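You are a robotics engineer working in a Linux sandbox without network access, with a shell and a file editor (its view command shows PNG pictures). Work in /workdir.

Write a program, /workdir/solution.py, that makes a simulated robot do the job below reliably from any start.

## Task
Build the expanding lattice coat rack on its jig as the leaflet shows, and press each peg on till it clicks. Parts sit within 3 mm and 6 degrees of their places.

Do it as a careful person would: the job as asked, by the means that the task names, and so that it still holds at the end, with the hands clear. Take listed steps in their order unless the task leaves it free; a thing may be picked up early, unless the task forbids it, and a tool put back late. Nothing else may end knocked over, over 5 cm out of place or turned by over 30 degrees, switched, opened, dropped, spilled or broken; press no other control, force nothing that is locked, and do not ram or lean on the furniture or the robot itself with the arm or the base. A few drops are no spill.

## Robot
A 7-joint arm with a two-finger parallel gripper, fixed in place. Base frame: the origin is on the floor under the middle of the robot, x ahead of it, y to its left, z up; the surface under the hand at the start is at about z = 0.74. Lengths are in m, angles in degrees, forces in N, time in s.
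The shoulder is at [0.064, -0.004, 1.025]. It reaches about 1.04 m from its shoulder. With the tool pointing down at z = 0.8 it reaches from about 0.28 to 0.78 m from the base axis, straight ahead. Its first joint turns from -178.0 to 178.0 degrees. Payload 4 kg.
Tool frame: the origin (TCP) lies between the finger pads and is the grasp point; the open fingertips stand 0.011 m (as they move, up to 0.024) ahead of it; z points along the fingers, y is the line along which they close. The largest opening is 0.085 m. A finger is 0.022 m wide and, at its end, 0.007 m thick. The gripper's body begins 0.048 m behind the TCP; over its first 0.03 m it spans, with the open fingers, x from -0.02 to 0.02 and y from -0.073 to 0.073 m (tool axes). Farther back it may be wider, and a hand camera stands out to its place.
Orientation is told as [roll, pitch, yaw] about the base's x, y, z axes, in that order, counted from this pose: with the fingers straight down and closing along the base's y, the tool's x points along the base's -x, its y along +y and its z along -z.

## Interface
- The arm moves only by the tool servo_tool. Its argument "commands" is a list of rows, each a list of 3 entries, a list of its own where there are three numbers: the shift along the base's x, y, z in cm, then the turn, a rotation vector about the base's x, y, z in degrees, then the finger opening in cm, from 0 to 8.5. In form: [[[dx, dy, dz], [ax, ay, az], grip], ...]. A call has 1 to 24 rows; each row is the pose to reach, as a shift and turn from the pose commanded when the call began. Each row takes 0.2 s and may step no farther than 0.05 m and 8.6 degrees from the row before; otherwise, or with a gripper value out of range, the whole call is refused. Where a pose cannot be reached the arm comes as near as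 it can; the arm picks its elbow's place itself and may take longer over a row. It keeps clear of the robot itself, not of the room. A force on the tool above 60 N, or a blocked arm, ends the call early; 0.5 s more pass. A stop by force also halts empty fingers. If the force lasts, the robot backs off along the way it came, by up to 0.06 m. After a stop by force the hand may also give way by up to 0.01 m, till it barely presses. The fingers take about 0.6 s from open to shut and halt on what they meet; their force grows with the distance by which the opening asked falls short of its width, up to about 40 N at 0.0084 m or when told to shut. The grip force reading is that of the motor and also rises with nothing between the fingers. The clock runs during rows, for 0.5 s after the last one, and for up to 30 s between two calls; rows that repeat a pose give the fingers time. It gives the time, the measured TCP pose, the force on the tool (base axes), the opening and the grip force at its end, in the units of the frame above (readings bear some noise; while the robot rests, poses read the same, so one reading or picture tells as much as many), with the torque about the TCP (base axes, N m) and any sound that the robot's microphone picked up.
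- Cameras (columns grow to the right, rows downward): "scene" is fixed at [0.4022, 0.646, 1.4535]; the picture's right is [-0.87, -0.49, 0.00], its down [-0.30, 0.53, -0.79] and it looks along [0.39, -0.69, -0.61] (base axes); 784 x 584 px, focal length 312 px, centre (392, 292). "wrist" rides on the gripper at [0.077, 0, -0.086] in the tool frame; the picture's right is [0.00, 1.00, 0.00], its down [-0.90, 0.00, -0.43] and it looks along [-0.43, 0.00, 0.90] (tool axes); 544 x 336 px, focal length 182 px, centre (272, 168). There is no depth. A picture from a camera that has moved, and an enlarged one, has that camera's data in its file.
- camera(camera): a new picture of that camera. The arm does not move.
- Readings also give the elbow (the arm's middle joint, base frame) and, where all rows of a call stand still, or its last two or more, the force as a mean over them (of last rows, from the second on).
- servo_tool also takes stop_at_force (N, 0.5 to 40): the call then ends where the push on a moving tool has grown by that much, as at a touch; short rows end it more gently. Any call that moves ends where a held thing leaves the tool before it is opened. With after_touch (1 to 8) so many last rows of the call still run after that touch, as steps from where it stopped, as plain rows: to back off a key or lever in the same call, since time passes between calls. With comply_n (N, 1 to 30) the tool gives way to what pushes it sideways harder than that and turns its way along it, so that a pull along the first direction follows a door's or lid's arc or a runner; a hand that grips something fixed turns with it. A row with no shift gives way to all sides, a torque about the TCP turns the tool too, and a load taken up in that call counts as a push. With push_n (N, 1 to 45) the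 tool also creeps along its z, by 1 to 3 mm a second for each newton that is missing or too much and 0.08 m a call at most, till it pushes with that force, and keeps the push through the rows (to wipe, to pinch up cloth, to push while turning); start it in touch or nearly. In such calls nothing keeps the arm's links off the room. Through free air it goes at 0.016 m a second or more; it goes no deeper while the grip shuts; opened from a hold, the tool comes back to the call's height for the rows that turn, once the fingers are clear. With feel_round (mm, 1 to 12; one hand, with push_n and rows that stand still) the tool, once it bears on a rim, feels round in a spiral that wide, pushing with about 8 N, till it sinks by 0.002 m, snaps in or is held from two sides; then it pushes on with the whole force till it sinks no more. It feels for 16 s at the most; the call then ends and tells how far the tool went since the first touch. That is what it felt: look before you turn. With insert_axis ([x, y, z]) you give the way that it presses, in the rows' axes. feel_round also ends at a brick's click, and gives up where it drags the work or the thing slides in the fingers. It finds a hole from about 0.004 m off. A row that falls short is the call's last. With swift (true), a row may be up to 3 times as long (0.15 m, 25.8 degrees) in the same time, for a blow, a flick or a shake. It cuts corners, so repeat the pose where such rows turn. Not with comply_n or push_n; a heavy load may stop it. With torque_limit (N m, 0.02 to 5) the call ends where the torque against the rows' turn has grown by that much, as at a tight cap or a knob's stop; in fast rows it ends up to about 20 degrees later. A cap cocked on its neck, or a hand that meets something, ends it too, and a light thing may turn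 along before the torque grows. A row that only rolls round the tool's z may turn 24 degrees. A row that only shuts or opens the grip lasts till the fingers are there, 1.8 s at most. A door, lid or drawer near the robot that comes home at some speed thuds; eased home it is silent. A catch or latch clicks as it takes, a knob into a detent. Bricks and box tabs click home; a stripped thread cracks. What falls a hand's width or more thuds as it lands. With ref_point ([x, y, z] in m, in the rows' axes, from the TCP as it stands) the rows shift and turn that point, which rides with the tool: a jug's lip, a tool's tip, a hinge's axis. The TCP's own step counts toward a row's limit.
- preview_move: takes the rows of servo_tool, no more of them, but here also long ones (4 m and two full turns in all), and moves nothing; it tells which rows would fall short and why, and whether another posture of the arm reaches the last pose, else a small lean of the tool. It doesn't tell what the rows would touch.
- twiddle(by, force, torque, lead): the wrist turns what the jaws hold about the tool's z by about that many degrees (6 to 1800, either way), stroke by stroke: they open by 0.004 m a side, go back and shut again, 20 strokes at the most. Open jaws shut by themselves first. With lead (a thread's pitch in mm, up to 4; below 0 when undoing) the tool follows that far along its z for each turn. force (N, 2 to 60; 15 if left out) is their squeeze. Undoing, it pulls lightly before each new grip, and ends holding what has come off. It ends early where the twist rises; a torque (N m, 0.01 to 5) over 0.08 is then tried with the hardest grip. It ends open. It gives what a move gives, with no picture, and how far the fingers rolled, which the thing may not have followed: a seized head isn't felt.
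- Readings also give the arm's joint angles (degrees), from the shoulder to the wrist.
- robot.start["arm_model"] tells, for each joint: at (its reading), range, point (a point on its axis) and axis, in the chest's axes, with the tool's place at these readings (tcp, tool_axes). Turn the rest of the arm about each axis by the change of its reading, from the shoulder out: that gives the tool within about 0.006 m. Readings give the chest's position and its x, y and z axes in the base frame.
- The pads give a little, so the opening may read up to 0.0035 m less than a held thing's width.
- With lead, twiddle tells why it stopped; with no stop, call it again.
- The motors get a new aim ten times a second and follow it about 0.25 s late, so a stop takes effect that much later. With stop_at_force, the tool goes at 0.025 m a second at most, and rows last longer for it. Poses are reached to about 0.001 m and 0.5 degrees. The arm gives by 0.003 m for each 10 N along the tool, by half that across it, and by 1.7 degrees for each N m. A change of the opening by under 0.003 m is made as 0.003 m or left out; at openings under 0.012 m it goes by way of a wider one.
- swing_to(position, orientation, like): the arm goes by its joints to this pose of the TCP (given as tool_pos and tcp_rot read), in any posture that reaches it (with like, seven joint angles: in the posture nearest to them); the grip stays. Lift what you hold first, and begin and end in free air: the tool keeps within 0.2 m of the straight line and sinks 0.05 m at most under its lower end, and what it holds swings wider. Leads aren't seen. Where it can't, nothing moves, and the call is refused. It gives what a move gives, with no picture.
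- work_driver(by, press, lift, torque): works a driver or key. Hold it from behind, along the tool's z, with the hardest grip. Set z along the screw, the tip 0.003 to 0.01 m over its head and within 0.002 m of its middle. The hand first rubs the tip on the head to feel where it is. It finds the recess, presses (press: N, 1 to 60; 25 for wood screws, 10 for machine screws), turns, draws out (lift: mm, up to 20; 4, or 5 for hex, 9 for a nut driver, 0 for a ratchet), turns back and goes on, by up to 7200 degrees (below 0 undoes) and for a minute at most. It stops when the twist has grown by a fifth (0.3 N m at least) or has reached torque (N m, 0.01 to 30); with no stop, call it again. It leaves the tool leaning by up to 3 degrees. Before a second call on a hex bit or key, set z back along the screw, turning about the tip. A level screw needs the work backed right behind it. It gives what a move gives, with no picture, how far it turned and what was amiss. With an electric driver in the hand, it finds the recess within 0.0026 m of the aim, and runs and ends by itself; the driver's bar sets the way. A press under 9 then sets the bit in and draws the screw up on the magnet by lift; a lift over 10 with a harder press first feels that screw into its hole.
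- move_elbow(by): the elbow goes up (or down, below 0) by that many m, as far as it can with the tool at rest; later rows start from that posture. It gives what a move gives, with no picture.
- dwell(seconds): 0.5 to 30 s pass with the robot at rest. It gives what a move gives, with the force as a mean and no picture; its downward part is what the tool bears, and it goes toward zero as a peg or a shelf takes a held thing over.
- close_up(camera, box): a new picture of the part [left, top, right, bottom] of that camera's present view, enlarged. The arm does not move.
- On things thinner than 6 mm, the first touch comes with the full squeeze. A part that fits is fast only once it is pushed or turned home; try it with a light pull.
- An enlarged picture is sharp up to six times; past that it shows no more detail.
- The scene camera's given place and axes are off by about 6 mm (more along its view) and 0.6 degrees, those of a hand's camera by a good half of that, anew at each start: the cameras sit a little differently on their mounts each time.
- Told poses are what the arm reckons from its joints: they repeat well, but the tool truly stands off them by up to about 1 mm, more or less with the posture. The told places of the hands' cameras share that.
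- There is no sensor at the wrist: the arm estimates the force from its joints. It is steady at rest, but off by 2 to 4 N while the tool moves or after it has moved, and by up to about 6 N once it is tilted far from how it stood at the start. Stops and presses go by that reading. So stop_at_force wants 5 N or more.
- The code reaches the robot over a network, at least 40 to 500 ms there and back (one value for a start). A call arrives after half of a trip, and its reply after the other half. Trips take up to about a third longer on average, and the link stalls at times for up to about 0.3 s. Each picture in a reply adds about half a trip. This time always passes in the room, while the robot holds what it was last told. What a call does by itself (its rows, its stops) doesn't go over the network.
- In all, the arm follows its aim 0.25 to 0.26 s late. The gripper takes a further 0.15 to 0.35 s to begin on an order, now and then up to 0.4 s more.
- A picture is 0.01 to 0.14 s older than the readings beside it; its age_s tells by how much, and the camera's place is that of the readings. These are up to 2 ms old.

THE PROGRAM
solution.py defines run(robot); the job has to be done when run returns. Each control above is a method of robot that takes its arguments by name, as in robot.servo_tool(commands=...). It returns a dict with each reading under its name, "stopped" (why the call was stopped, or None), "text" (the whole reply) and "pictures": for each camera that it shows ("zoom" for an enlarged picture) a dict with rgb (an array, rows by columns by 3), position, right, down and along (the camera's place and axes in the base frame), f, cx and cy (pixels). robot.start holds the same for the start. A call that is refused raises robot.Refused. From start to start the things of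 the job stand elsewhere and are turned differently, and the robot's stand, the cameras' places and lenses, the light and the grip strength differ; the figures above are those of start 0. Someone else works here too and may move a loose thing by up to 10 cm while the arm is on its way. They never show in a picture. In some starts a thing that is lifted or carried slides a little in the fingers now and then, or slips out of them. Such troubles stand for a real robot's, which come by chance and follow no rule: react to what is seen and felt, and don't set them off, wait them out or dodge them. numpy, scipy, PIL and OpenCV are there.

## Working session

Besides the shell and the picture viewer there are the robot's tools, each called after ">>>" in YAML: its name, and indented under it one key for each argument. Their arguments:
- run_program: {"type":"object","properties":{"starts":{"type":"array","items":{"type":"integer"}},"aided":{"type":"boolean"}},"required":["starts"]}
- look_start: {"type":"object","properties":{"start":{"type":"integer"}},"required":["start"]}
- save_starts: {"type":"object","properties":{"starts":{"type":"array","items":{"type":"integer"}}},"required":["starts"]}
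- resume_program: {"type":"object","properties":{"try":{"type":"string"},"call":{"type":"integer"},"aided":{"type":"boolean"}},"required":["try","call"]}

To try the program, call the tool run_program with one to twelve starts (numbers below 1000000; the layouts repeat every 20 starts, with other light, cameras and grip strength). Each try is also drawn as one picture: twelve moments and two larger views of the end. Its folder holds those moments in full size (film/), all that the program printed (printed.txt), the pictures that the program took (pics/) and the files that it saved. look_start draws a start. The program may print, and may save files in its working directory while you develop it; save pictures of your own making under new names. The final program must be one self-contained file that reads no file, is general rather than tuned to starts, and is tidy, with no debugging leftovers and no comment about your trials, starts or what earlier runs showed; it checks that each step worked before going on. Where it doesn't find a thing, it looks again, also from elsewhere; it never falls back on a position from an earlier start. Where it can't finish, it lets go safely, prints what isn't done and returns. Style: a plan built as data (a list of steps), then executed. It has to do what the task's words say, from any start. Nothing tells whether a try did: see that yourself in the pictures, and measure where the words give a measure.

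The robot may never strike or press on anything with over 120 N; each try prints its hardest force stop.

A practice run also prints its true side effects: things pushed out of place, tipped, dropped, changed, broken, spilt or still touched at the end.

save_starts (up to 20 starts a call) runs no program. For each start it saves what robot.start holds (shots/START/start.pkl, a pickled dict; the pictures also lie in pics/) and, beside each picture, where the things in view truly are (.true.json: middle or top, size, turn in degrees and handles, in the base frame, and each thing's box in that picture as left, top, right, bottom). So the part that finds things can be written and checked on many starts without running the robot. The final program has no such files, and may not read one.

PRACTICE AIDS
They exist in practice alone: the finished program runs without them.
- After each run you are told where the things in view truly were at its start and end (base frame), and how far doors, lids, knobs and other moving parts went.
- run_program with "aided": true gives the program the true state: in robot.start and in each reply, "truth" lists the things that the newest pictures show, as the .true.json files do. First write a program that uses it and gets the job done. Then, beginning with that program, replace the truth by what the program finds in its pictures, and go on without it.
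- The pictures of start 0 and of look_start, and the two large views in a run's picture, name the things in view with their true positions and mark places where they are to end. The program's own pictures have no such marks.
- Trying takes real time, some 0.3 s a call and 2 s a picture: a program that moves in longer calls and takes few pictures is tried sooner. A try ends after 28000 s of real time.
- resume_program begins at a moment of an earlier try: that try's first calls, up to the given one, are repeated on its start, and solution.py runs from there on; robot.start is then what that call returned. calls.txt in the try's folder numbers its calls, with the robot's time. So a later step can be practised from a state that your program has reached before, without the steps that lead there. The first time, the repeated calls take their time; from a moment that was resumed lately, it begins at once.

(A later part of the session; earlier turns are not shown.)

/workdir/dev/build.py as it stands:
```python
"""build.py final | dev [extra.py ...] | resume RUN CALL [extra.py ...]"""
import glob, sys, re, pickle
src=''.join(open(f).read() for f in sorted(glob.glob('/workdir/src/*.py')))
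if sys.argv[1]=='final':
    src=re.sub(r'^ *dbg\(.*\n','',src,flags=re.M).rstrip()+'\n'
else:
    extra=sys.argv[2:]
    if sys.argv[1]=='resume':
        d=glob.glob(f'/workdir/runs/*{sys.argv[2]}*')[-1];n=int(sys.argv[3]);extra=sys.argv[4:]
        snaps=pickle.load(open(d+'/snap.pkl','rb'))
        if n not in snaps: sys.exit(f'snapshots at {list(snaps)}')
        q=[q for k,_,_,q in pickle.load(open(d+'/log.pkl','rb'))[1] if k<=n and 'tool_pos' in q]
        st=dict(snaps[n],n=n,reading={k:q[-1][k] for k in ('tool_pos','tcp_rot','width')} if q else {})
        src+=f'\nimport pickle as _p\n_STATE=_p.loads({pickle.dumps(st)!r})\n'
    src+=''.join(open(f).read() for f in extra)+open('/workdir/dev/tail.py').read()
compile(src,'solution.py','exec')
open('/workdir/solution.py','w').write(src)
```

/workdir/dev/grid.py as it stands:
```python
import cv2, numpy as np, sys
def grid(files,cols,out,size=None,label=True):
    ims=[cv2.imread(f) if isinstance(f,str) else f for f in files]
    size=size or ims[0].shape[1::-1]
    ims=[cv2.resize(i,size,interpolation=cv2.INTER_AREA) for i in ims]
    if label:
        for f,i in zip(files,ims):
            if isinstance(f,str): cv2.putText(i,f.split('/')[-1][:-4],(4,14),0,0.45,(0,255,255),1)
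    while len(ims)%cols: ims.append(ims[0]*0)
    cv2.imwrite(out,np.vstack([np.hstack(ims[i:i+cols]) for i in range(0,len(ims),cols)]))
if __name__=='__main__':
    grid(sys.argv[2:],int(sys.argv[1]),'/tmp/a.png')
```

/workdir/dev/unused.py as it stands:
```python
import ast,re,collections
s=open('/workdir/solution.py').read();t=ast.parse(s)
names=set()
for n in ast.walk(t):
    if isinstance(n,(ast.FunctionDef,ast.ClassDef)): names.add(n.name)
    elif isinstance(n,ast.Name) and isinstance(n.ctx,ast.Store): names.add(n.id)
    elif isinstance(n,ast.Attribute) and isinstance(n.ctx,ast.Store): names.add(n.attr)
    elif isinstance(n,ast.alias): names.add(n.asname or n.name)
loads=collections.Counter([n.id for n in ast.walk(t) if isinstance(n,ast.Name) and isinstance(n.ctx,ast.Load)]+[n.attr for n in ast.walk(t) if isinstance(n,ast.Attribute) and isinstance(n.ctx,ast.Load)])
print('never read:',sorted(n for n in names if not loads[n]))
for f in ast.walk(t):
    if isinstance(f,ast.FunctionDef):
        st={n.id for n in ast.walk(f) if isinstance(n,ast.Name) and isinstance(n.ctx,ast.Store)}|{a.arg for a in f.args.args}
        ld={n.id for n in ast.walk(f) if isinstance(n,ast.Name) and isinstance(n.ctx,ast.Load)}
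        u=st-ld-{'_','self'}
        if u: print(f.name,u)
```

```bash
cd /workdir && cut -c1-170 runs/024_start118/dbg.txt | head -22; python dev/lg.py pics 024_start118 290 300 310
```

```text
[286 0s] fit the short slat at right - far right 
[290 515s]   located short slat [ 946.6 -342.9  746.2   -0.     0.2    9.1] 0 1.0 0.98
[290 515s]   drag [ 933.  -337.9  772.3  180.   -60.   -19.9] [ 867.6 -313.   772.3  180.   -60.   -19.9]
[293 523s]   touched [-0.9  0.4  0.5 -0.1 -0.1  0.3] [-1.3  0.9  2.5]
[295 528s]   dragged [-1.2  0.3  0.2 -0.1  0.   0.3] [1.  1.1 1.8]
[296 530s] fit the short slat at right - far right 
[300 534s]   located short slat [ 902.1 -327.4  746.2   -0.     0.3    8.8] 0 1.0 0.97
[300 534s]   drag [ 894.  -324.5  775.3  180.   -45.   -19.9] [ 828.8 -299.2  775.3  180.   -45.   -19.9]
[303 542s]   touched [-0.1 -0.1  0.7  0.1  0.1  0.4] [-0.5  0.7  0.8]
[305 547s]   dragged [-2.9 -0.3  2.   0.4 -0.1  0.5] [-0.5 -0.7 -3.7]
[306 549s] fit the short slat at right - far right 
[310 554s]   located short slat [ 868.9 -314.6  745.8   -0.     0.2    9.5] 0 0.99 0.97
[310 554s]   grasp [ 857.6 -316.5  767.6  180.   -34.8    9.5] held [ -3.   -0.   24.5 180.  -35.    0. ] 32.0
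[313 558s]   still [ 0.3  0.1 -0.   0.   0.   0. ] 1.0
[316 563s]   gripped 22.0 [-0.4  0.2 -0.5 -0.1 -0.   0.1]
[321 572s]   as held [-0.7 -0.8 -0.5  0.  -0.5  0.2] 0.91
[321 572s]   in hand [-0.7 -0.8 -0.5  0.  -0.5  0.2] 0.91 22.0
[323 577s]   down [-0.3 -0.2 -0.2  0.3 -0.2 -0. ] [ 0.9 -1.1  0.8]
[326 580s]   in place fit the short slat at right - far right [ 0.3 -0.1 -0.6 -0.3  0.2  0.1] 0.95 0.99 0.99
[326 580s] fit the peg at right 
[326 580s] ## Giving up: enough.
[327 584s] ## Not done: fit the peg at right; press the peg at right; fit the peg at far right; press the peg at far right; fit the peg at near right; press the peg at ne
```

View /tmp/a.png

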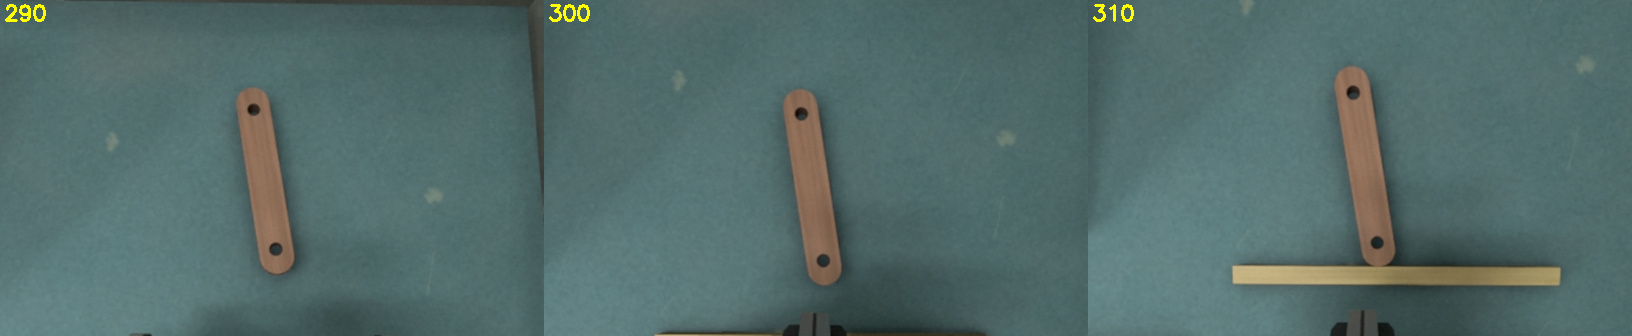

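```bash
cd /workdir
python dev/build.py final && awk 'length>120' solution.py; grep -n "dbg\|show(\|open(\|truth" solution.py; python dev/unused.py; rm -rf /tmp/src_025; cp -r src /tmp/src_025; cp solution.py /tmp/final_025.py; md5sum solution.py
```

```text
never read: ['_', '__init__', 'run']
outline {'eye', 'gap'}
595464ecb6ab14515292d931b8ff6310  solution.py
```

>>> run_program:
  starts: [200,201,202,203,204,205,206,207,208,209,210,211]

```text
start 200: the program ran to its end; ended at 756 s after 474 calls; force stops 0; side effects: none; picture: runs/025_start200/film.png
truly, at the start (base frame, m): pivot pin middle [0.596, 0.237, 0.766], turned -90.0 degrees; pivot pin middle [0.642, 0.237, 0.766], turned -90.0 degrees; pivot pin middle [0.688, 0.237, 0.766], turned -90.0 degrees; pivot pin middle [0.734, 0.237, 0.766], turned -90.0 degrees; pivot pin middle [0.619, 0.193, 0.766], turned -90.0 degrees; pivot pin middle [0.665, 0.193, 0.766], turned -90.0 degrees; pivot pin middle [0.711, 0.193, 0.766], turned -90.0 degrees; short slat middle [0.774, -0.416, 0.755], turned 12.0 degrees; long slat middle [0.686, -0.316, 0.755], turned 3.0 degrees; short slat middle [0.611, -0.469, 0.745], turned 6.0 degrees; short slat middle [0.767, -0.362, 0.755], turned 0.0 degrees; long slat middle [0.718, -0.233, 0.755], turned 2.0 degrees; short slat middle [0.593, -0.391, 0.755], turned -1.0 degrees; coat peg middle [0.596, 0.347, 0.775], turned 0.0 degrees; coat peg middle [0.642, 0.347, 0.775], turned 0.0 degrees; coat peg middle [0.688, 0.347, 0.775], turned 0.0 degrees
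truly, at the end (base frame, m): short slat middle [0.616, 0.077, 0.77], turned 45.0 degrees; long slat middle [0.65, -0.025, 0.77], turned 45.0 degrees; short slat middle [0.683, -0.127, 0.77], turned 45.0 degrees; short slat middle [0.684, 0.077, 0.76], turned -45.0 degrees; long slat middle [0.65, -0.025, 0.76], turned -45.0 degrees; short slat middle [0.616, -0.127, 0.76], turned -45.0 degrees; coat peg middle [0.582, 0.043, 0.804], turned 0.0 degrees; coat peg middle [0.649, -0.025, 0.804], turned 0.0 degrees; coat peg middle [0.717, 0.043, 0.804], turned 0.0 degrees; coat peg middle [0.649, 0.111, 0.804], turned 0.0 degrees; coat peg middle [0.718, -0.093, 0.804], turned 0.0 degrees; coat peg middle [0.649, -0.16, 0.804], turned 0.0 degrees; coat peg middle [0.581, -0.093, 0.804], turned 0.0 degrees
The rack is built and every peg has clicked.

start 201: the program ran to its end; ended at 706 s after 497 calls; force stops 0; side effects: none; picture: runs/025_start201/film.png
truly, at the start (base frame, m): pivot pin middle [0.596, 0.237, 0.766], turned -90.0 degrees; pivot pin middle [0.642, 0.237, 0.766], turned -90.0 degrees; pivot pin middle [0.688, 0.237, 0.766], turned -90.0 degrees; pivot pin middle [0.734, 0.236, 0.766], turned -92.0 degrees; pivot pin middle [0.619, 0.193, 0.766], turned -90.0 degrees; pivot pin middle [0.665, 0.193, 0.766], turned -90.0 degrees; pivot pin middle [0.711, 0.193, 0.766], turned -90.0 degrees; short slat middle [0.744, -0.459, 0.745], turned -4.0 degrees; long slat middle [0.685, -0.306, 0.755], turned 0.0 degrees; short slat middle [0.536, -0.448, 0.745], turned -26.0 degrees; short slat middle [0.762, -0.416, 0.755], turned -1.0 degrees; long slat middle [0.688, -0.241, 0.755], turned 0.0 degrees; short slat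 middle [0.597, -0.366, 0.755], turned 4.0 degrees; coat peg middle [0.596, 0.347, 0.775], turned 0.0 degrees; coat peg middle [0.642, 0.347, 0.775], turned 0.0 degrees; coat peg middle [0.688, 0.347, 0.775], turned 0.0 degrees
truly, at the end (base frame, m): short slat middle [0.683, -0.127, 0.77], turned 45.0 degrees; long slat middle [0.65, -0.025, 0.77], turned 45.0 degrees; short slat middle [0.616, 0.077, 0.77], turned 45.0 degrees; short slat middle [0.616, -0.127, 0.76], turned -45.0 degrees; long slat middle [0.65, -0.025, 0.76], turned -45.0 degrees; short slat middle [0.684, 0.077, 0.76], turned -45.0 degrees; coat peg middle [0.581, 0.043, 0.804], turned 0.0 degrees; coat peg middle [0.649, -0.025, 0.804], turned 0.0 degrees; coat peg middle [0.717, 0.043, 0.804], turned 0.0 degrees; coat peg middle [0.65, 0.11, 0.804], turned -9.0 degrees; coat peg middle [0.717, -0.092, 0.804], turned 0.0 degrees; coat peg middle [0.649, -0.16, 0.804], turned 0.0 degrees; coat peg middle [0.581, -0.093, 0.804], turned 0.0 degrees
Trying to fit the long slat at near right - middle - far left: the arm stopped: stopped in row 1: the held thing left the tool; the commanded pose is now the measured one.
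The rack is built and every peg has clicked.

start 202: the program ran to its end; ended at 714 s after 513 calls; force stops 0; side effects: none; picture: runs/025_start202/film.png
truly, at the start (base frame, m): pivot pin middle [0.596, 0.237, 0.766], turned -90.0 degrees; pivot pin middle [0.642, 0.237, 0.766], turned -90.0 degrees; pivot pin middle [0.688, 0.237, 0.766], turned -90.0 degrees; pivot pin middle [0.734, 0.237, 0.766], turned -90.0 degrees; pivot pin middle [0.619, 0.193, 0.766], turned -90.0 degrees; pivot pin middle [0.665, 0.193, 0.766], turned -90.0 degrees; pivot pin middle [0.711, 0.193, 0.766], turned -90.0 degrees; short slat middle [0.826, -0.443, 0.753], turned 8.0 degrees; long slat middle [0.684, -0.319, 0.755], turned 2.0 degrees; short slat middle [0.611, -0.456, 0.75], turned 4.0 degrees; short slat middle [0.765, -0.385, 0.755], turned 6.0 degrees; long slat middle [0.653, -0.226, 0.755], turned -1.0 degrees; short slat middle [0.594, -0.381, 0.755], turned 10.0 degrees; coat peg middle [0.596, 0.347, 0.775], turned 0.0 degrees; coat peg middle [0.642, 0.347, 0.775], turned 0.0 degrees; coat peg middle [0.688, 0.347, 0.775], turned 0.0 degrees
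truly, at the end (base frame, m): short slat middle [0.683, -0.127, 0.77], turned -135.0 degrees; long slat middle [0.65, -0.025, 0.77], turned 45.0 degrees; short slat middle [0.616, 0.077, 0.77], turned 45.0 degrees; short slat middle [0.616, -0.127, 0.76], turned -45.0 degrees; long slat middle [0.65, -0.025, 0.76], turned -45.0 degrees; short slat middle [0.684, 0.077, 0.76], turned -45.0 degrees; coat peg middle [0.581, 0.043, 0.804], turned 0.0 degrees; coat peg middle [0.649, -0.025, 0.805], turned 0.0 degrees; coat peg middle [0.717, 0.043, 0.804], turned -1.0 degrees; coat peg middle [0.649, 0.111, 0.804], turned 0.0 degrees; coat peg middle [0.717, -0.092, 0.804], turned 0.0 degrees; coat peg middle [0.649, -0.16, 0.804], turned -1.0 degrees; coat peg middle [0.581, -0.093, 0.804], turned 0.0 degrees
The rack is built and every peg has clicked.

start 203: the program ran to its end; ended at 793 s after 604 calls; force stops 0; side effects: none; picture: runs/025_start203/film.png
truly, at the start (base frame, m): pivot pin middle [0.596, 0.237, 0.766], turned -87.0 degrees; pivot pin middle [0.642, 0.237, 0.766], turned -90.0 degrees; pivot pin middle [0.688, 0.237, 0.766], turned -90.0 degrees; pivot pin middle [0.734, 0.237, 0.766], turned -90.0 degrees; pivot pin middle [0.619, 0.193, 0.766], turned -90.0 degrees; pivot pin middle [0.665, 0.193, 0.766], turned -90.0 degrees; pivot pin middle [0.711, 0.193, 0.766], turned -90.0 degrees; short slat middle [0.783, -0.433, 0.755], turned -4.0 degrees; long slat middle [0.624, -0.301, 0.755], turned -4.0 degrees; short slat middle [0.614, -0.413, 0.755], turned 6.0 degrees; short slat middle [0.842, -0.33, 0.751], turned 0.0 degrees; long slat middle [0.685, -0.23, 0.755], turned -2.0 degrees; short slat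 middle [0.598, -0.357, 0.755], turned 1.0 degrees; coat peg middle [0.596, 0.347, 0.775], turned 0.0 degrees; coat peg middle [0.642, 0.347, 0.775], turned 0.0 degrees; coat peg middle [0.688, 0.347, 0.775], turned 0.0 degrees
truly, at the end (base frame, m): short slat middle [0.683, -0.127, 0.77], turned 45.0 degrees; long slat middle [0.65, -0.025, 0.77], turned 45.0 degrees; short slat middle [0.616, 0.077, 0.77], turned 45.0 degrees; short slat middle [0.616, -0.127, 0.76], turned -45.0 degrees; long slat middle [0.65, -0.025, 0.76], turned -45.0 degrees; short slat middle [0.684, 0.077, 0.76], turned -45.0 degrees; coat peg middle [0.582, 0.043, 0.804], turned 10.0 degrees; coat peg middle [0.649, -0.025, 0.804], turned 0.0 degrees; coat peg middle [0.717, 0.043, 0.804], turned -23.0 degrees; coat peg middle [0.649, 0.111, 0.804], turned 0.0 degrees; coat peg middle [0.717, -0.093, 0.804], turned 1.0 degrees; coat peg middle [0.649, -0.161, 0.804], turned -1.0 degrees; coat peg middle [0.581, -0.092, 0.804], turned 0.0 degrees
Trying to fit the pin at near right: the pin isn't on its seat.
Trying to fit the peg at far left: the arm stopped: stopped in row 7: the held thing left the tool; the commanded pose is now the measured one.
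The rack is built and every peg has clicked.

start 204: the program ran to its end; ended at 805 s after 501 calls; force stops 0; side effects: none; picture: runs/025_start204/film.png
truly, at the start (base frame, m): pivot pin middle [0.596, 0.237, 0.766], turned -90.0 degrees; pivot pin middle [0.642, 0.237, 0.766], turned -90.0 degrees; pivot pin middle [0.688, 0.237, 0.766], turned -90.0 degrees; pivot pin middle [0.734, 0.237, 0.766], turned -90.0 degrees; pivot pin middle [0.619, 0.193, 0.766], turned -90.0 degrees; pivot pin middle [0.665, 0.193, 0.766], turned -90.0 degrees; pivot pin middle [0.711, 0.193, 0.766], turned -90.0 degrees; short slat middle [0.785, -0.451, 0.753], turned 16.0 degrees; long slat middle [0.685, -0.306, 0.755], turned 0.0 degrees; short slat middle [0.549, -0.438, 0.753], turned 0.0 degrees; short slat middle [0.747, -0.365, 0.755], turned -3.0 degrees; long slat middle [0.685, -0.25, 0.755], turned 0.0 degrees; short slat middle [0.476, -0.283, 0.745], turned -34.0 degrees; coat peg middle [0.596, 0.347, 0.775], turned 0.0 degrees; coat peg middle [0.642, 0.347, 0.775], turned 0.0 degrees; coat peg middle [0.688, 0.347, 0.775], turned 0.0 degrees
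truly, at the end (base frame, m): short slat middle [0.684, -0.126, 0.77], turned -135.0 degrees; long slat middle [0.65, -0.025, 0.77], turned 45.0 degrees; short slat middle [0.615, 0.077, 0.77], turned 45.0 degrees; short slat middle [0.616, -0.127, 0.76], turned -45.0 degrees; long slat middle [0.65, -0.025, 0.76], turned -45.0 degrees; short slat middle [0.684, 0.077, 0.76], turned -45.0 degrees; coat peg middle [0.581, 0.043, 0.804], turned 0.0 degrees; coat peg middle [0.649, -0.025, 0.804], turned 0.0 degrees; coat peg middle [0.717, 0.043, 0.804], turned -1.0 degrees; coat peg middle [0.649, 0.111, 0.804], turned 0.0 degrees; coat peg middle [0.717, -0.093, 0.804], turned 0.0 degrees; coat peg middle [0.649, -0.161, 0.804], turned 0.0 degrees; coat peg middle [0.581, -0.093, 0.804], turned 0.0 degrees
The rack is built and every peg has clicked.

start 205: the program ran to its end; ended at 674 s after 489 calls; force stops 0; side effects: none; picture: runs/025_start205/film.png
truly, at the start (base frame, m): pivot pin middle [0.596, 0.237, 0.766], turned -90.0 degrees; pivot pin middle [0.642, 0.236, 0.766], turned -86.0 degrees; pivot pin middle [0.688, 0.237, 0.766], turned -90.0 degrees; pivot pin middle [0.734, 0.237, 0.766], turned -90.0 degrees; pivot pin middle [0.619, 0.193, 0.766], turned -90.0 degrees; pivot pin middle [0.664, 0.192, 0.766], turned -81.0 degrees; pivot pin middle [0.711, 0.193, 0.766], turned -90.0 degrees; short slat middle [0.727, -0.477, 0.745], turned -13.0 degrees; long slat middle [0.691, -0.315, 0.755], turned 0.0 degrees; short slat middle [0.581, -0.457, 0.745], turned 0.0 degrees; short slat middle [0.776, -0.392, 0.755], turned -3.0 degrees; long slat middle [0.68, -0.234, 0.755], turned 6.0 degrees; short slat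 middle [0.47, -0.305, 0.745], turned -6.0 degrees; coat peg middle [0.596, 0.347, 0.775], turned 0.0 degrees; coat peg middle [0.642, 0.347, 0.775], turned 0.0 degrees; coat peg middle [0.688, 0.347, 0.775], turned 0.0 degrees
truly, at the end (base frame, m): short slat middle [0.616, 0.077, 0.77], turned 45.0 degrees; long slat middle [0.649, -0.025, 0.77], turned 45.0 degrees; short slat middle [0.616, -0.127, 0.76], turned -45.0 degrees; short slat middle [0.684, -0.126, 0.77], turned 45.0 degrees; long slat middle [0.65, -0.025, 0.76], turned -45.0 degrees; short slat middle [0.684, 0.077, 0.76], turned -45.0 degrees; coat peg middle [0.582, 0.043, 0.804], turned 0.0 degrees; coat peg middle [0.649, -0.025, 0.804], turned 0.0 degrees; coat peg middle [0.717, 0.043, 0.804], turned 0.0 degrees; coat peg middle [0.649, 0.111, 0.804], turned 0.0 degrees; coat peg middle [0.717, -0.092, 0.804], turned 0.0 degrees; coat peg middle [0.65, -0.161, 0.804], turned 0.0 degrees; coat peg middle [0.581, -0.093, 0.804], turned 0.0 degrees; leaflet middle [0.883, 0.044, 0.873], turned -82.0 degrees
Trying to fit the short slat at right - far right: the short slat isn't where it was.
The rack is built and every peg has clicked.

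start 206: the program ran to its end; ended at 677 s after 521 calls; force stops 0; side effects: none; picture: runs/025_start206/film.png
truly, at the start (base frame, m): pivot pin middle [0.596, 0.237, 0.766], turned -90.0 degrees; pivot pin middle [0.642, 0.237, 0.766], turned -90.0 degrees; pivot pin middle [0.688, 0.237, 0.766], turned -90.0 degrees; pivot pin middle [0.734, 0.237, 0.766], turned -90.0 degrees; pivot pin middle [0.619, 0.193, 0.766], turned -90.0 degrees; pivot pin middle [0.665, 0.193, 0.766], turned -90.0 degrees; pivot pin middle [0.711, 0.193, 0.766], turned -90.0 degrees; short slat middle [0.757, -0.424, 0.755], turned 13.0 degrees; long slat middle [0.685, -0.306, 0.755], turned 0.0 degrees; short slat middle [0.593, -0.457, 0.75], turned -4.0 degrees; short slat middle [0.751, -0.357, 0.755], turned -2.0 degrees; long slat middle [0.627, -0.229, 0.755], turned -9.0 degrees; short slat middle [0.527, -0.387, 0.751], turned 17.0 degrees; coat peg middle [0.596, 0.347, 0.775], turned 0.0 degrees; coat peg middle [0.642, 0.347, 0.775], turned 0.0 degrees; coat peg middle [0.688, 0.347, 0.775], turned 0.0 degrees
truly, at the end (base frame, m): short slat middle [0.616, 0.077, 0.77], turned 45.0 degrees; long slat middle [0.649, -0.025, 0.77], turned 45.0 degrees; short slat middle [0.684, -0.127, 0.77], turned -135.0 degrees; short slat middle [0.684, 0.077, 0.76], turned -45.0 degrees; long slat middle [0.65, -0.025, 0.76], turned -45.0 degrees; short slat middle [0.616, -0.127, 0.76], turned -45.0 degrees; coat peg middle [0.581, 0.043, 0.804], turned -1.0 degrees; coat peg middle [0.649, -0.025, 0.804], turned 0.0 degrees; coat peg middle [0.717, 0.043, 0.804], turned 0.0 degrees; coat peg middle [0.649, 0.111, 0.804], turned 0.0 degrees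; coat peg middle [0.717, -0.092, 0.804], turned 0.0 degrees; coat peg middle [0.649, -0.16, 0.804], turned 0.0 degrees; coat peg middle [0.581, -0.093, 0.804], turned 0.0 degrees
Trying to fit the short slat at right - far right: the short slat has moved.
Trying to fit the short slat at right - far right: the short slat isn't where it was.
The rack is built and every peg has clicked.

start 207: the program ran to its end; ended at 739 s after 525 calls; force stops 0; side effects: none; picture: runs/025_start207/film.png
truly, at the start (base frame, m): pivot pin middle [0.596, 0.237, 0.766], turned -90.0 degrees; pivot pin middle [0.642, 0.237, 0.766], turned -90.0 degrees; pivot pin middle [0.688, 0.237, 0.766], turned -90.0 degrees; pivot pin middle [0.734, 0.237, 0.766], turned -90.0 degrees; pivot pin middle [0.619, 0.193, 0.766], turned -90.0 degrees; pivot pin middle [0.666, 0.193, 0.766], turned -93.0 degrees; pivot pin middle [0.711, 0.193, 0.766], turned -90.0 degrees; short slat middle [0.82, -0.442, 0.753], turned -2.0 degrees; long slat middle [0.751, -0.306, 0.755], turned 8.0 degrees; short slat middle [0.617, -0.454, 0.75], turned 1.0 degrees; short slat middle [0.836, -0.378, 0.752], turned 5.0 degrees; long slat middle [0.615, -0.216, 0.75], turned -1.0 degrees; short slat middle [0.545, -0.309, 0.752], turned -33.0 degrees; coat peg middle [0.596, 0.347, 0.775], turned 0.0 degrees; coat peg middle [0.642, 0.347, 0.775], turned 0.0 degrees; coat peg middle [0.688, 0.347, 0.775], turned 0.0 degrees
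truly, at the end (base frame, m): short slat middle [0.684, -0.127, 0.77], turned 45.0 degrees; long slat middle [0.65, -0.025, 0.77], turned 45.0 degrees; short slat middle [0.615, 0.077, 0.77], turned -135.0 degrees; short slat middle [0.616, -0.127, 0.76], turned -45.0 degrees; long slat middle [0.649, -0.025, 0.76], turned 135.0 degrees; short slat middle [0.684, 0.077, 0.76], turned -45.0 degrees; coat peg middle [0.581, 0.043, 0.804], turned 0.0 degrees; coat peg middle [0.649, -0.025, 0.804], turned 0.0 degrees; coat peg middle [0.717, 0.043, 0.804], turned -1.0 degrees; coat peg middle [0.649, 0.111, 0.804], turned 0.0 degrees; coat peg middle [0.717, -0.093, 0.804], turned 0.0 degrees; coat peg middle [0.649, -0.16, 0.804], turned -1.0 degrees; coat peg middle [0.582, -0.093, 0.805], turned 0.0 degrees; leaflet middle [0.877, 0.077, 0.873], turned -92.0 degrees
The rack is built and every peg has clicked.

start 208: the program ran to its end; ended at 636 s after 476 calls; force stops 0; side effects: none; picture: runs/025_start208/film.png
truly, at the start (base frame, m): pivot pin middle [0.596, 0.237, 0.766], turned -90.0 degrees; pivot pin middle [0.642, 0.237, 0.766], turned -90.0 degrees; pivot pin middle [0.688, 0.237, 0.766], turned -90.0 degrees; pivot pin middle [0.734, 0.237, 0.766], turned -90.0 degrees; pivot pin middle [0.619, 0.193, 0.766], turned -90.0 degrees; pivot pin middle [0.665, 0.193, 0.766], turned -90.0 degrees; pivot pin middle [0.711, 0.193, 0.766], turned -90.0 degrees; short slat middle [0.763, -0.427, 0.755], turned -2.0 degrees; long slat middle [0.625, -0.304, 0.755], turned -7.0 degrees; short slat middle [0.589, -0.423, 0.755], turned -20.0 degrees; short slat middle [0.851, -0.304, 0.751], turned 7.0 degrees; long slat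 middle [0.685, -0.25, 0.755], turned 0.0 degrees; short slat middle [0.603, -0.362, 0.755], turned 0.0 degrees; coat peg middle [0.596, 0.347, 0.775], turned 0.0 degrees; coat peg middle [0.642, 0.347, 0.775], turned 0.0 degrees; coat peg middle [0.688, 0.347, 0.775], turned 0.0 degrees
truly, at the end (base frame, m): short slat middle [0.684, -0.127, 0.77], turned 45.0 degrees; long slat middle [0.649, -0.025, 0.77], turned 45.0 degrees; short slat middle [0.615, 0.077, 0.77], turned 45.0 degrees; short slat middle [0.616, -0.127, 0.76], turned -45.0 degrees; long slat middle [0.65, -0.025, 0.76], turned -45.0 degrees; short slat middle [0.684, 0.077, 0.76], turned -45.0 degrees; coat peg middle [0.582, 0.043, 0.804], turned 1.0 degrees; coat peg middle [0.649, -0.024, 0.804], turned 0.0 degrees; coat peg middle [0.717, 0.043, 0.804], turned 0.0 degrees; coat peg middle [0.649, 0.111, 0.804], turned 0.0 degrees; coat peg middle [0.718, -0.092, 0.804], turned 0.0 degrees; coat peg middle [0.65, -0.161, 0.804], turned 0.0 degrees; coat peg middle [0.582, -0.093, 0.804], turned 0.0 degrees
The rack is built and every peg has clicked.

start 209: the program ran to its end; ended at 839 s after 537 calls; force stops 0; side effects: none; picture: runs/025_start209/film.png
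truly, at the start (base frame, m): pivot pin middle [0.596, 0.237, 0.766], turned -90.0 degrees; pivot pin middle [0.642, 0.237, 0.766], turned -90.0 degrees; pivot pin middle [0.688, 0.237, 0.766], turned -90.0 degrees; pivot pin middle [0.734, 0.237, 0.766], turned -90.0 degrees; pivot pin middle [0.619, 0.193, 0.766], turned -90.0 degrees; pivot pin middle [0.665, 0.193, 0.766], turned -90.0 degrees; pivot pin middle [0.711, 0.192, 0.766], turned -93.0 degrees; short slat middle [0.747, -0.451, 0.753], turned -13.0 degrees; long slat middle [0.687, -0.292, 0.755], turned -2.0 degrees; short slat middle [0.522, -0.438, 0.75], turned -20.0 degrees; short slat middle [0.825, -0.38, 0.753], turned 6.0 degrees; long slat middle [0.685, -0.25, 0.755], turned 0.0 degrees; short slat middle [0.591, -0.342, 0.755], turned 8.0 degrees; coat peg middle [0.596, 0.347, 0.775], turned 0.0 degrees; coat peg middle [0.642, 0.347, 0.775], turned 0.0 degrees; coat peg middle [0.688, 0.347, 0.775], turned 0.0 degrees
truly, at the end (base frame, m): short slat middle [0.683, -0.127, 0.77], turned 45.0 degrees; long slat middle [0.65, -0.025, 0.77], turned 45.0 degrees; short slat middle [0.615, 0.077, 0.77], turned 44.0 degrees; short slat middle [0.616, -0.127, 0.76], turned -45.0 degrees; long slat middle [0.65, -0.025, 0.76], turned -45.0 degrees; short slat middle [0.684, 0.077, 0.76], turned -45.0 degrees; coat peg middle [0.582, 0.043, 0.804], turned 0.0 degrees; coat peg middle [0.649, -0.024, 0.804], turned 0.0 degrees; coat peg middle [0.717, 0.043, 0.804], turned 0.0 degrees; coat peg middle [0.65, 0.111, 0.804], turned 0.0 degrees; coat peg middle [0.717, -0.092, 0.804], turned 0.0 degrees; coat peg middle [0.65, -0.16, 0.804], turned 0.0 degrees; coat peg middle [0.581,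 -0.093, 0.804], turned 0.0 degrees
Trying to fit the short slat at right - far right: the short slat has moved.
Trying to fit the short slat at right - far right: the short slat isn't where it was.
The rack is built and every peg has clicked.

start 210: the program ran to its end; ended at 686 s after 496 calls; force stops 0; side effects: none; picture: runs/025_start210/film.png
truly, at the start (base frame, m): pivot pin middle [0.596, 0.237, 0.766], turned -113.0 degrees; pivot pin middle [0.642, 0.237, 0.766], turned -90.0 degrees; pivot pin middle [0.688, 0.237, 0.766], turned -90.0 degrees; pivot pin middle [0.735, 0.238, 0.766], turned -90.0 degrees; pivot pin middle [0.619, 0.193, 0.766], turned -90.0 degrees; pivot pin middle [0.665, 0.193, 0.766], turned -90.0 degrees; pivot pin middle [0.711, 0.193, 0.766], turned -90.0 degrees; short slat middle [0.786, -0.433, 0.755], turned 24.0 degrees; long slat middle [0.685, -0.306, 0.755], turned 0.0 degrees; short slat middle [0.631, -0.464, 0.745], turned 20.0 degrees; short slat middle [0.825, -0.367, 0.753], turned -4.0 degrees; long slat middle [0.651, -0.244, 0.755], turned 4.0 degrees; short slat middle [0.584, -0.36, 0.755], turned 6.0 degrees; coat peg middle [0.596, 0.347, 0.775], turned 0.0 degrees; coat peg middle [0.642, 0.347, 0.775], turned 0.0 degrees; coat peg middle [0.688, 0.347, 0.775], turned 0.0 degrees
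truly, at the end (base frame, m): short slat middle [0.616, 0.077, 0.77], turned 45.0 degrees; long slat middle [0.649, -0.025, 0.77], turned 45.0 degrees; short slat middle [0.683, -0.127, 0.77], turned 45.0 degrees; short slat middle [0.616, -0.127, 0.76], turned -45.0 degrees; long slat middle [0.65, -0.025, 0.76], turned -45.0 degrees; short slat middle [0.684, 0.077, 0.76], turned -45.0 degrees; coat peg middle [0.581, 0.043, 0.805], turned 0.0 degrees; coat peg middle [0.649, -0.025, 0.804], turned 0.0 degrees; coat peg middle [0.717, 0.043, 0.804], turned 0.0 degrees; coat peg middle [0.649, 0.11, 0.804], turned -1.0 degrees; coat peg middle [0.717, -0.092, 0.804], turned 0.0 degrees; coat peg middle [0.65, -0.161, 0.804], turned 0.0 degrees; coat peg middle [0.582, -0.093, 0.805], turned 0.0 degrees
Trying to fit the short slat at near left - left: the arm stopped: stopped in row 5: the held thing left the tool; the commanded pose is now the measured one.
The rack is built and every peg has clicked.

start 211: the program ran to its end; ended at 731 s after 491 calls; force stops 0; side effects: none; picture: runs/025_start211/film.png
truly, at the start (base frame, m): pivot pin middle [0.596, 0.237, 0.766], turned -90.0 degrees; pivot pin middle [0.642, 0.237, 0.766], turned -90.0 degrees; pivot pin middle [0.688, 0.237, 0.766], turned -90.0 degrees; pivot pin middle [0.734, 0.237, 0.766], turned -90.0 degrees; pivot pin middle [0.619, 0.193, 0.766], turned -90.0 degrees; pivot pin middle [0.665, 0.193, 0.766], turned -90.0 degrees; pivot pin middle [0.711, 0.193, 0.766], turned -90.0 degrees; short slat middle [0.764, -0.461, 0.751], turned 22.0 degrees; long slat middle [0.686, -0.311, 0.755], turned -4.0 degrees; short slat middle [0.536, -0.431, 0.752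], turned 11.0 degrees; short slat middle [0.771, -0.371, 0.755], turned 9.0 degrees; long slat middle [0.685, -0.25, 0.755], turned 0.0 degrees; short slat middle [0.608, -0.362, 0.755], turned -2.0 degrees; coat peg middle [0.596, 0.347, 0.775], turned 0.0 degrees; coat peg middle [0.642, 0.347, 0.775], turned 0.0 degrees; coat peg middle [0.688, 0.347, 0.775], turned 0.0 degrees
truly, at the end (base frame, m): short slat middle [0.683, -0.127, 0.77], turned 45.0 degrees; long slat middle [0.65, -0.025, 0.77], turned 45.0 degrees; short slat middle [0.616, 0.077, 0.77], turned 45.0 degrees; short slat middle [0.616, -0.127, 0.76], turned -45.0 degrees; long slat middle [0.65, -0.025, 0.76], turned -45.0 degrees; short slat middle [0.684, 0.077, 0.76], turned -45.0 degrees; coat peg middle [0.581, 0.043, 0.804], turned 0.0 degrees; coat peg middle [0.649, -0.025, 0.804], turned 0.0 degrees; coat peg middle [0.717, 0.043, 0.804], turned 0.0 degrees; coat peg middle [0.65, 0.111, 0.804], turned 0.0 degrees; coat peg middle [0.717, -0.093, 0.804], turned 0.0 degrees; coat peg middle [0.65, -0.16, 0.804], turned 0.0 degrees; coat peg middle [0.582, -0.093, 0.804], turned 0.0 degrees
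The rack is built and every peg has clicked.
```

View /workdir/runs/025_start203/film.png

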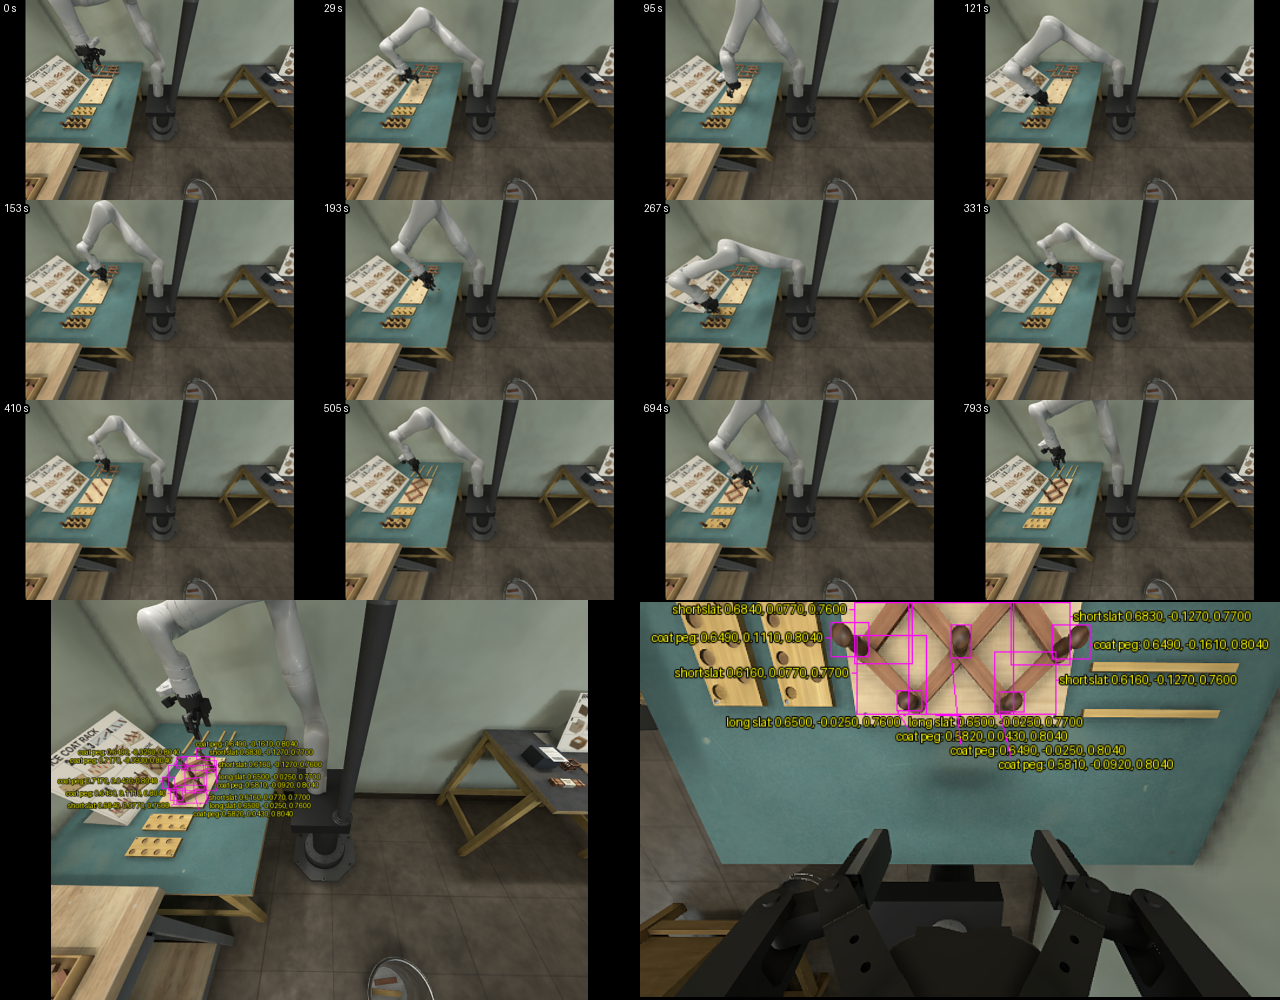

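```bash
cd /workdir; ls runs/025_start203 runs/025_start203/film; sed -n 60,125p runs/025_start203/calls.txt | cut -c1-150; for d in runs/025_*; do echo -n "$d snaps: "; grep -c snap $d/calls.txt; done; md5sum solution.py
```

```text
runs/025_start203:
calls.txt
film
film.png
pics
printed.txt
solution.py

runs/025_start203/film:
00_0s.png
01_29s.png
02_95s.png
03_121s.png
04_153s.png
05_193s.png
06_267s.png
07_331s.png
08_410s.png
09_505s.png
10_694s.png
11_793s.png
60 122.3 s servo_tool
61 123.3 s servo_tool
62 124.7 s servo_tool
63 125.9 s servo_tool
64 126.8 s servo_tool
65 129.7 s servo_tool
66 129.8 s close_up
67 131.3 s servo_tool
68 132.5 s servo_tool
69 133.9 s servo_tool
70 135.5 s servo_tool
71 135.6 s close_up
72 137.9 s servo_tool
73 138.0 s close_up
74 139.7 s servo_tool
75 139.8 s close_up
76 141.5 s servo_tool
77 141.6 s close_up
78 142.9 s servo_tool
79 143.9 s servo_tool
80 145.2 s servo_tool
81 146.4 s servo_tool
82 147.3 s servo_tool
83 150.1 s servo_tool
84 151.3 s servo_tool
85 151.5 s close_up
86 152.7 s servo_tool
87 153.5 s servo_tool
88 154.7 s servo_tool
89 154.8 s close_up
90 156.2 s servo_tool
91 157.4 s servo_tool
92 158.8 s servo_tool
93 160.2 s servo_tool
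94 160.3 s close_up
95 162.2 s servo_tool
96 162.3 s close_up
97 162.4 s close_up
98 162.5 s close_up
99 164.2 s servo_tool
100 164.3 s close_up
101 169.2 s servo_tool
102 169.3 s close_up
103 170.9 s servo_tool
104 171.0 s close_up
105 173.6 s servo_tool
106 173.7 s close_up
107 174.8 s servo_tool
108 175.8 s servo_tool
109 177.2 s servo_tool
110 178.4 s servo_tool
111 179.4 s servo_tool
112 182.6 s servo_tool
113 183.8 s servo_tool
114 183.9 s close_up
115 185.4 s servo_tool
116 186.8 s servo_tool
117 188.2 s servo_tool
118 189.6 s servo_tool
119 193.2 s servo_tool
120 193.3 s close_up
121 194.9 s servo_tool
122 195.0 s close_up
123 199.8 s servo_tool
124 199.9 s close_up
125 201.0 s servo_tool
runs/025_start200 snaps: 0
runs/025_start201 snaps: 0
runs/025_start202 snaps: 0
runs/025_start203 snaps: 0
runs/025_start204 snaps: 0
runs/025_start205 snaps: 0
runs/025_start206 snaps: 0
runs/025_start207 snaps: 0
runs/025_start208 snaps: 0
runs/025_start209 snaps: 0
runs/025_start210 snaps: 0
runs/025_start211 snaps: 0
595464ecb6ab14515292d931b8ff6310  solution.py
```

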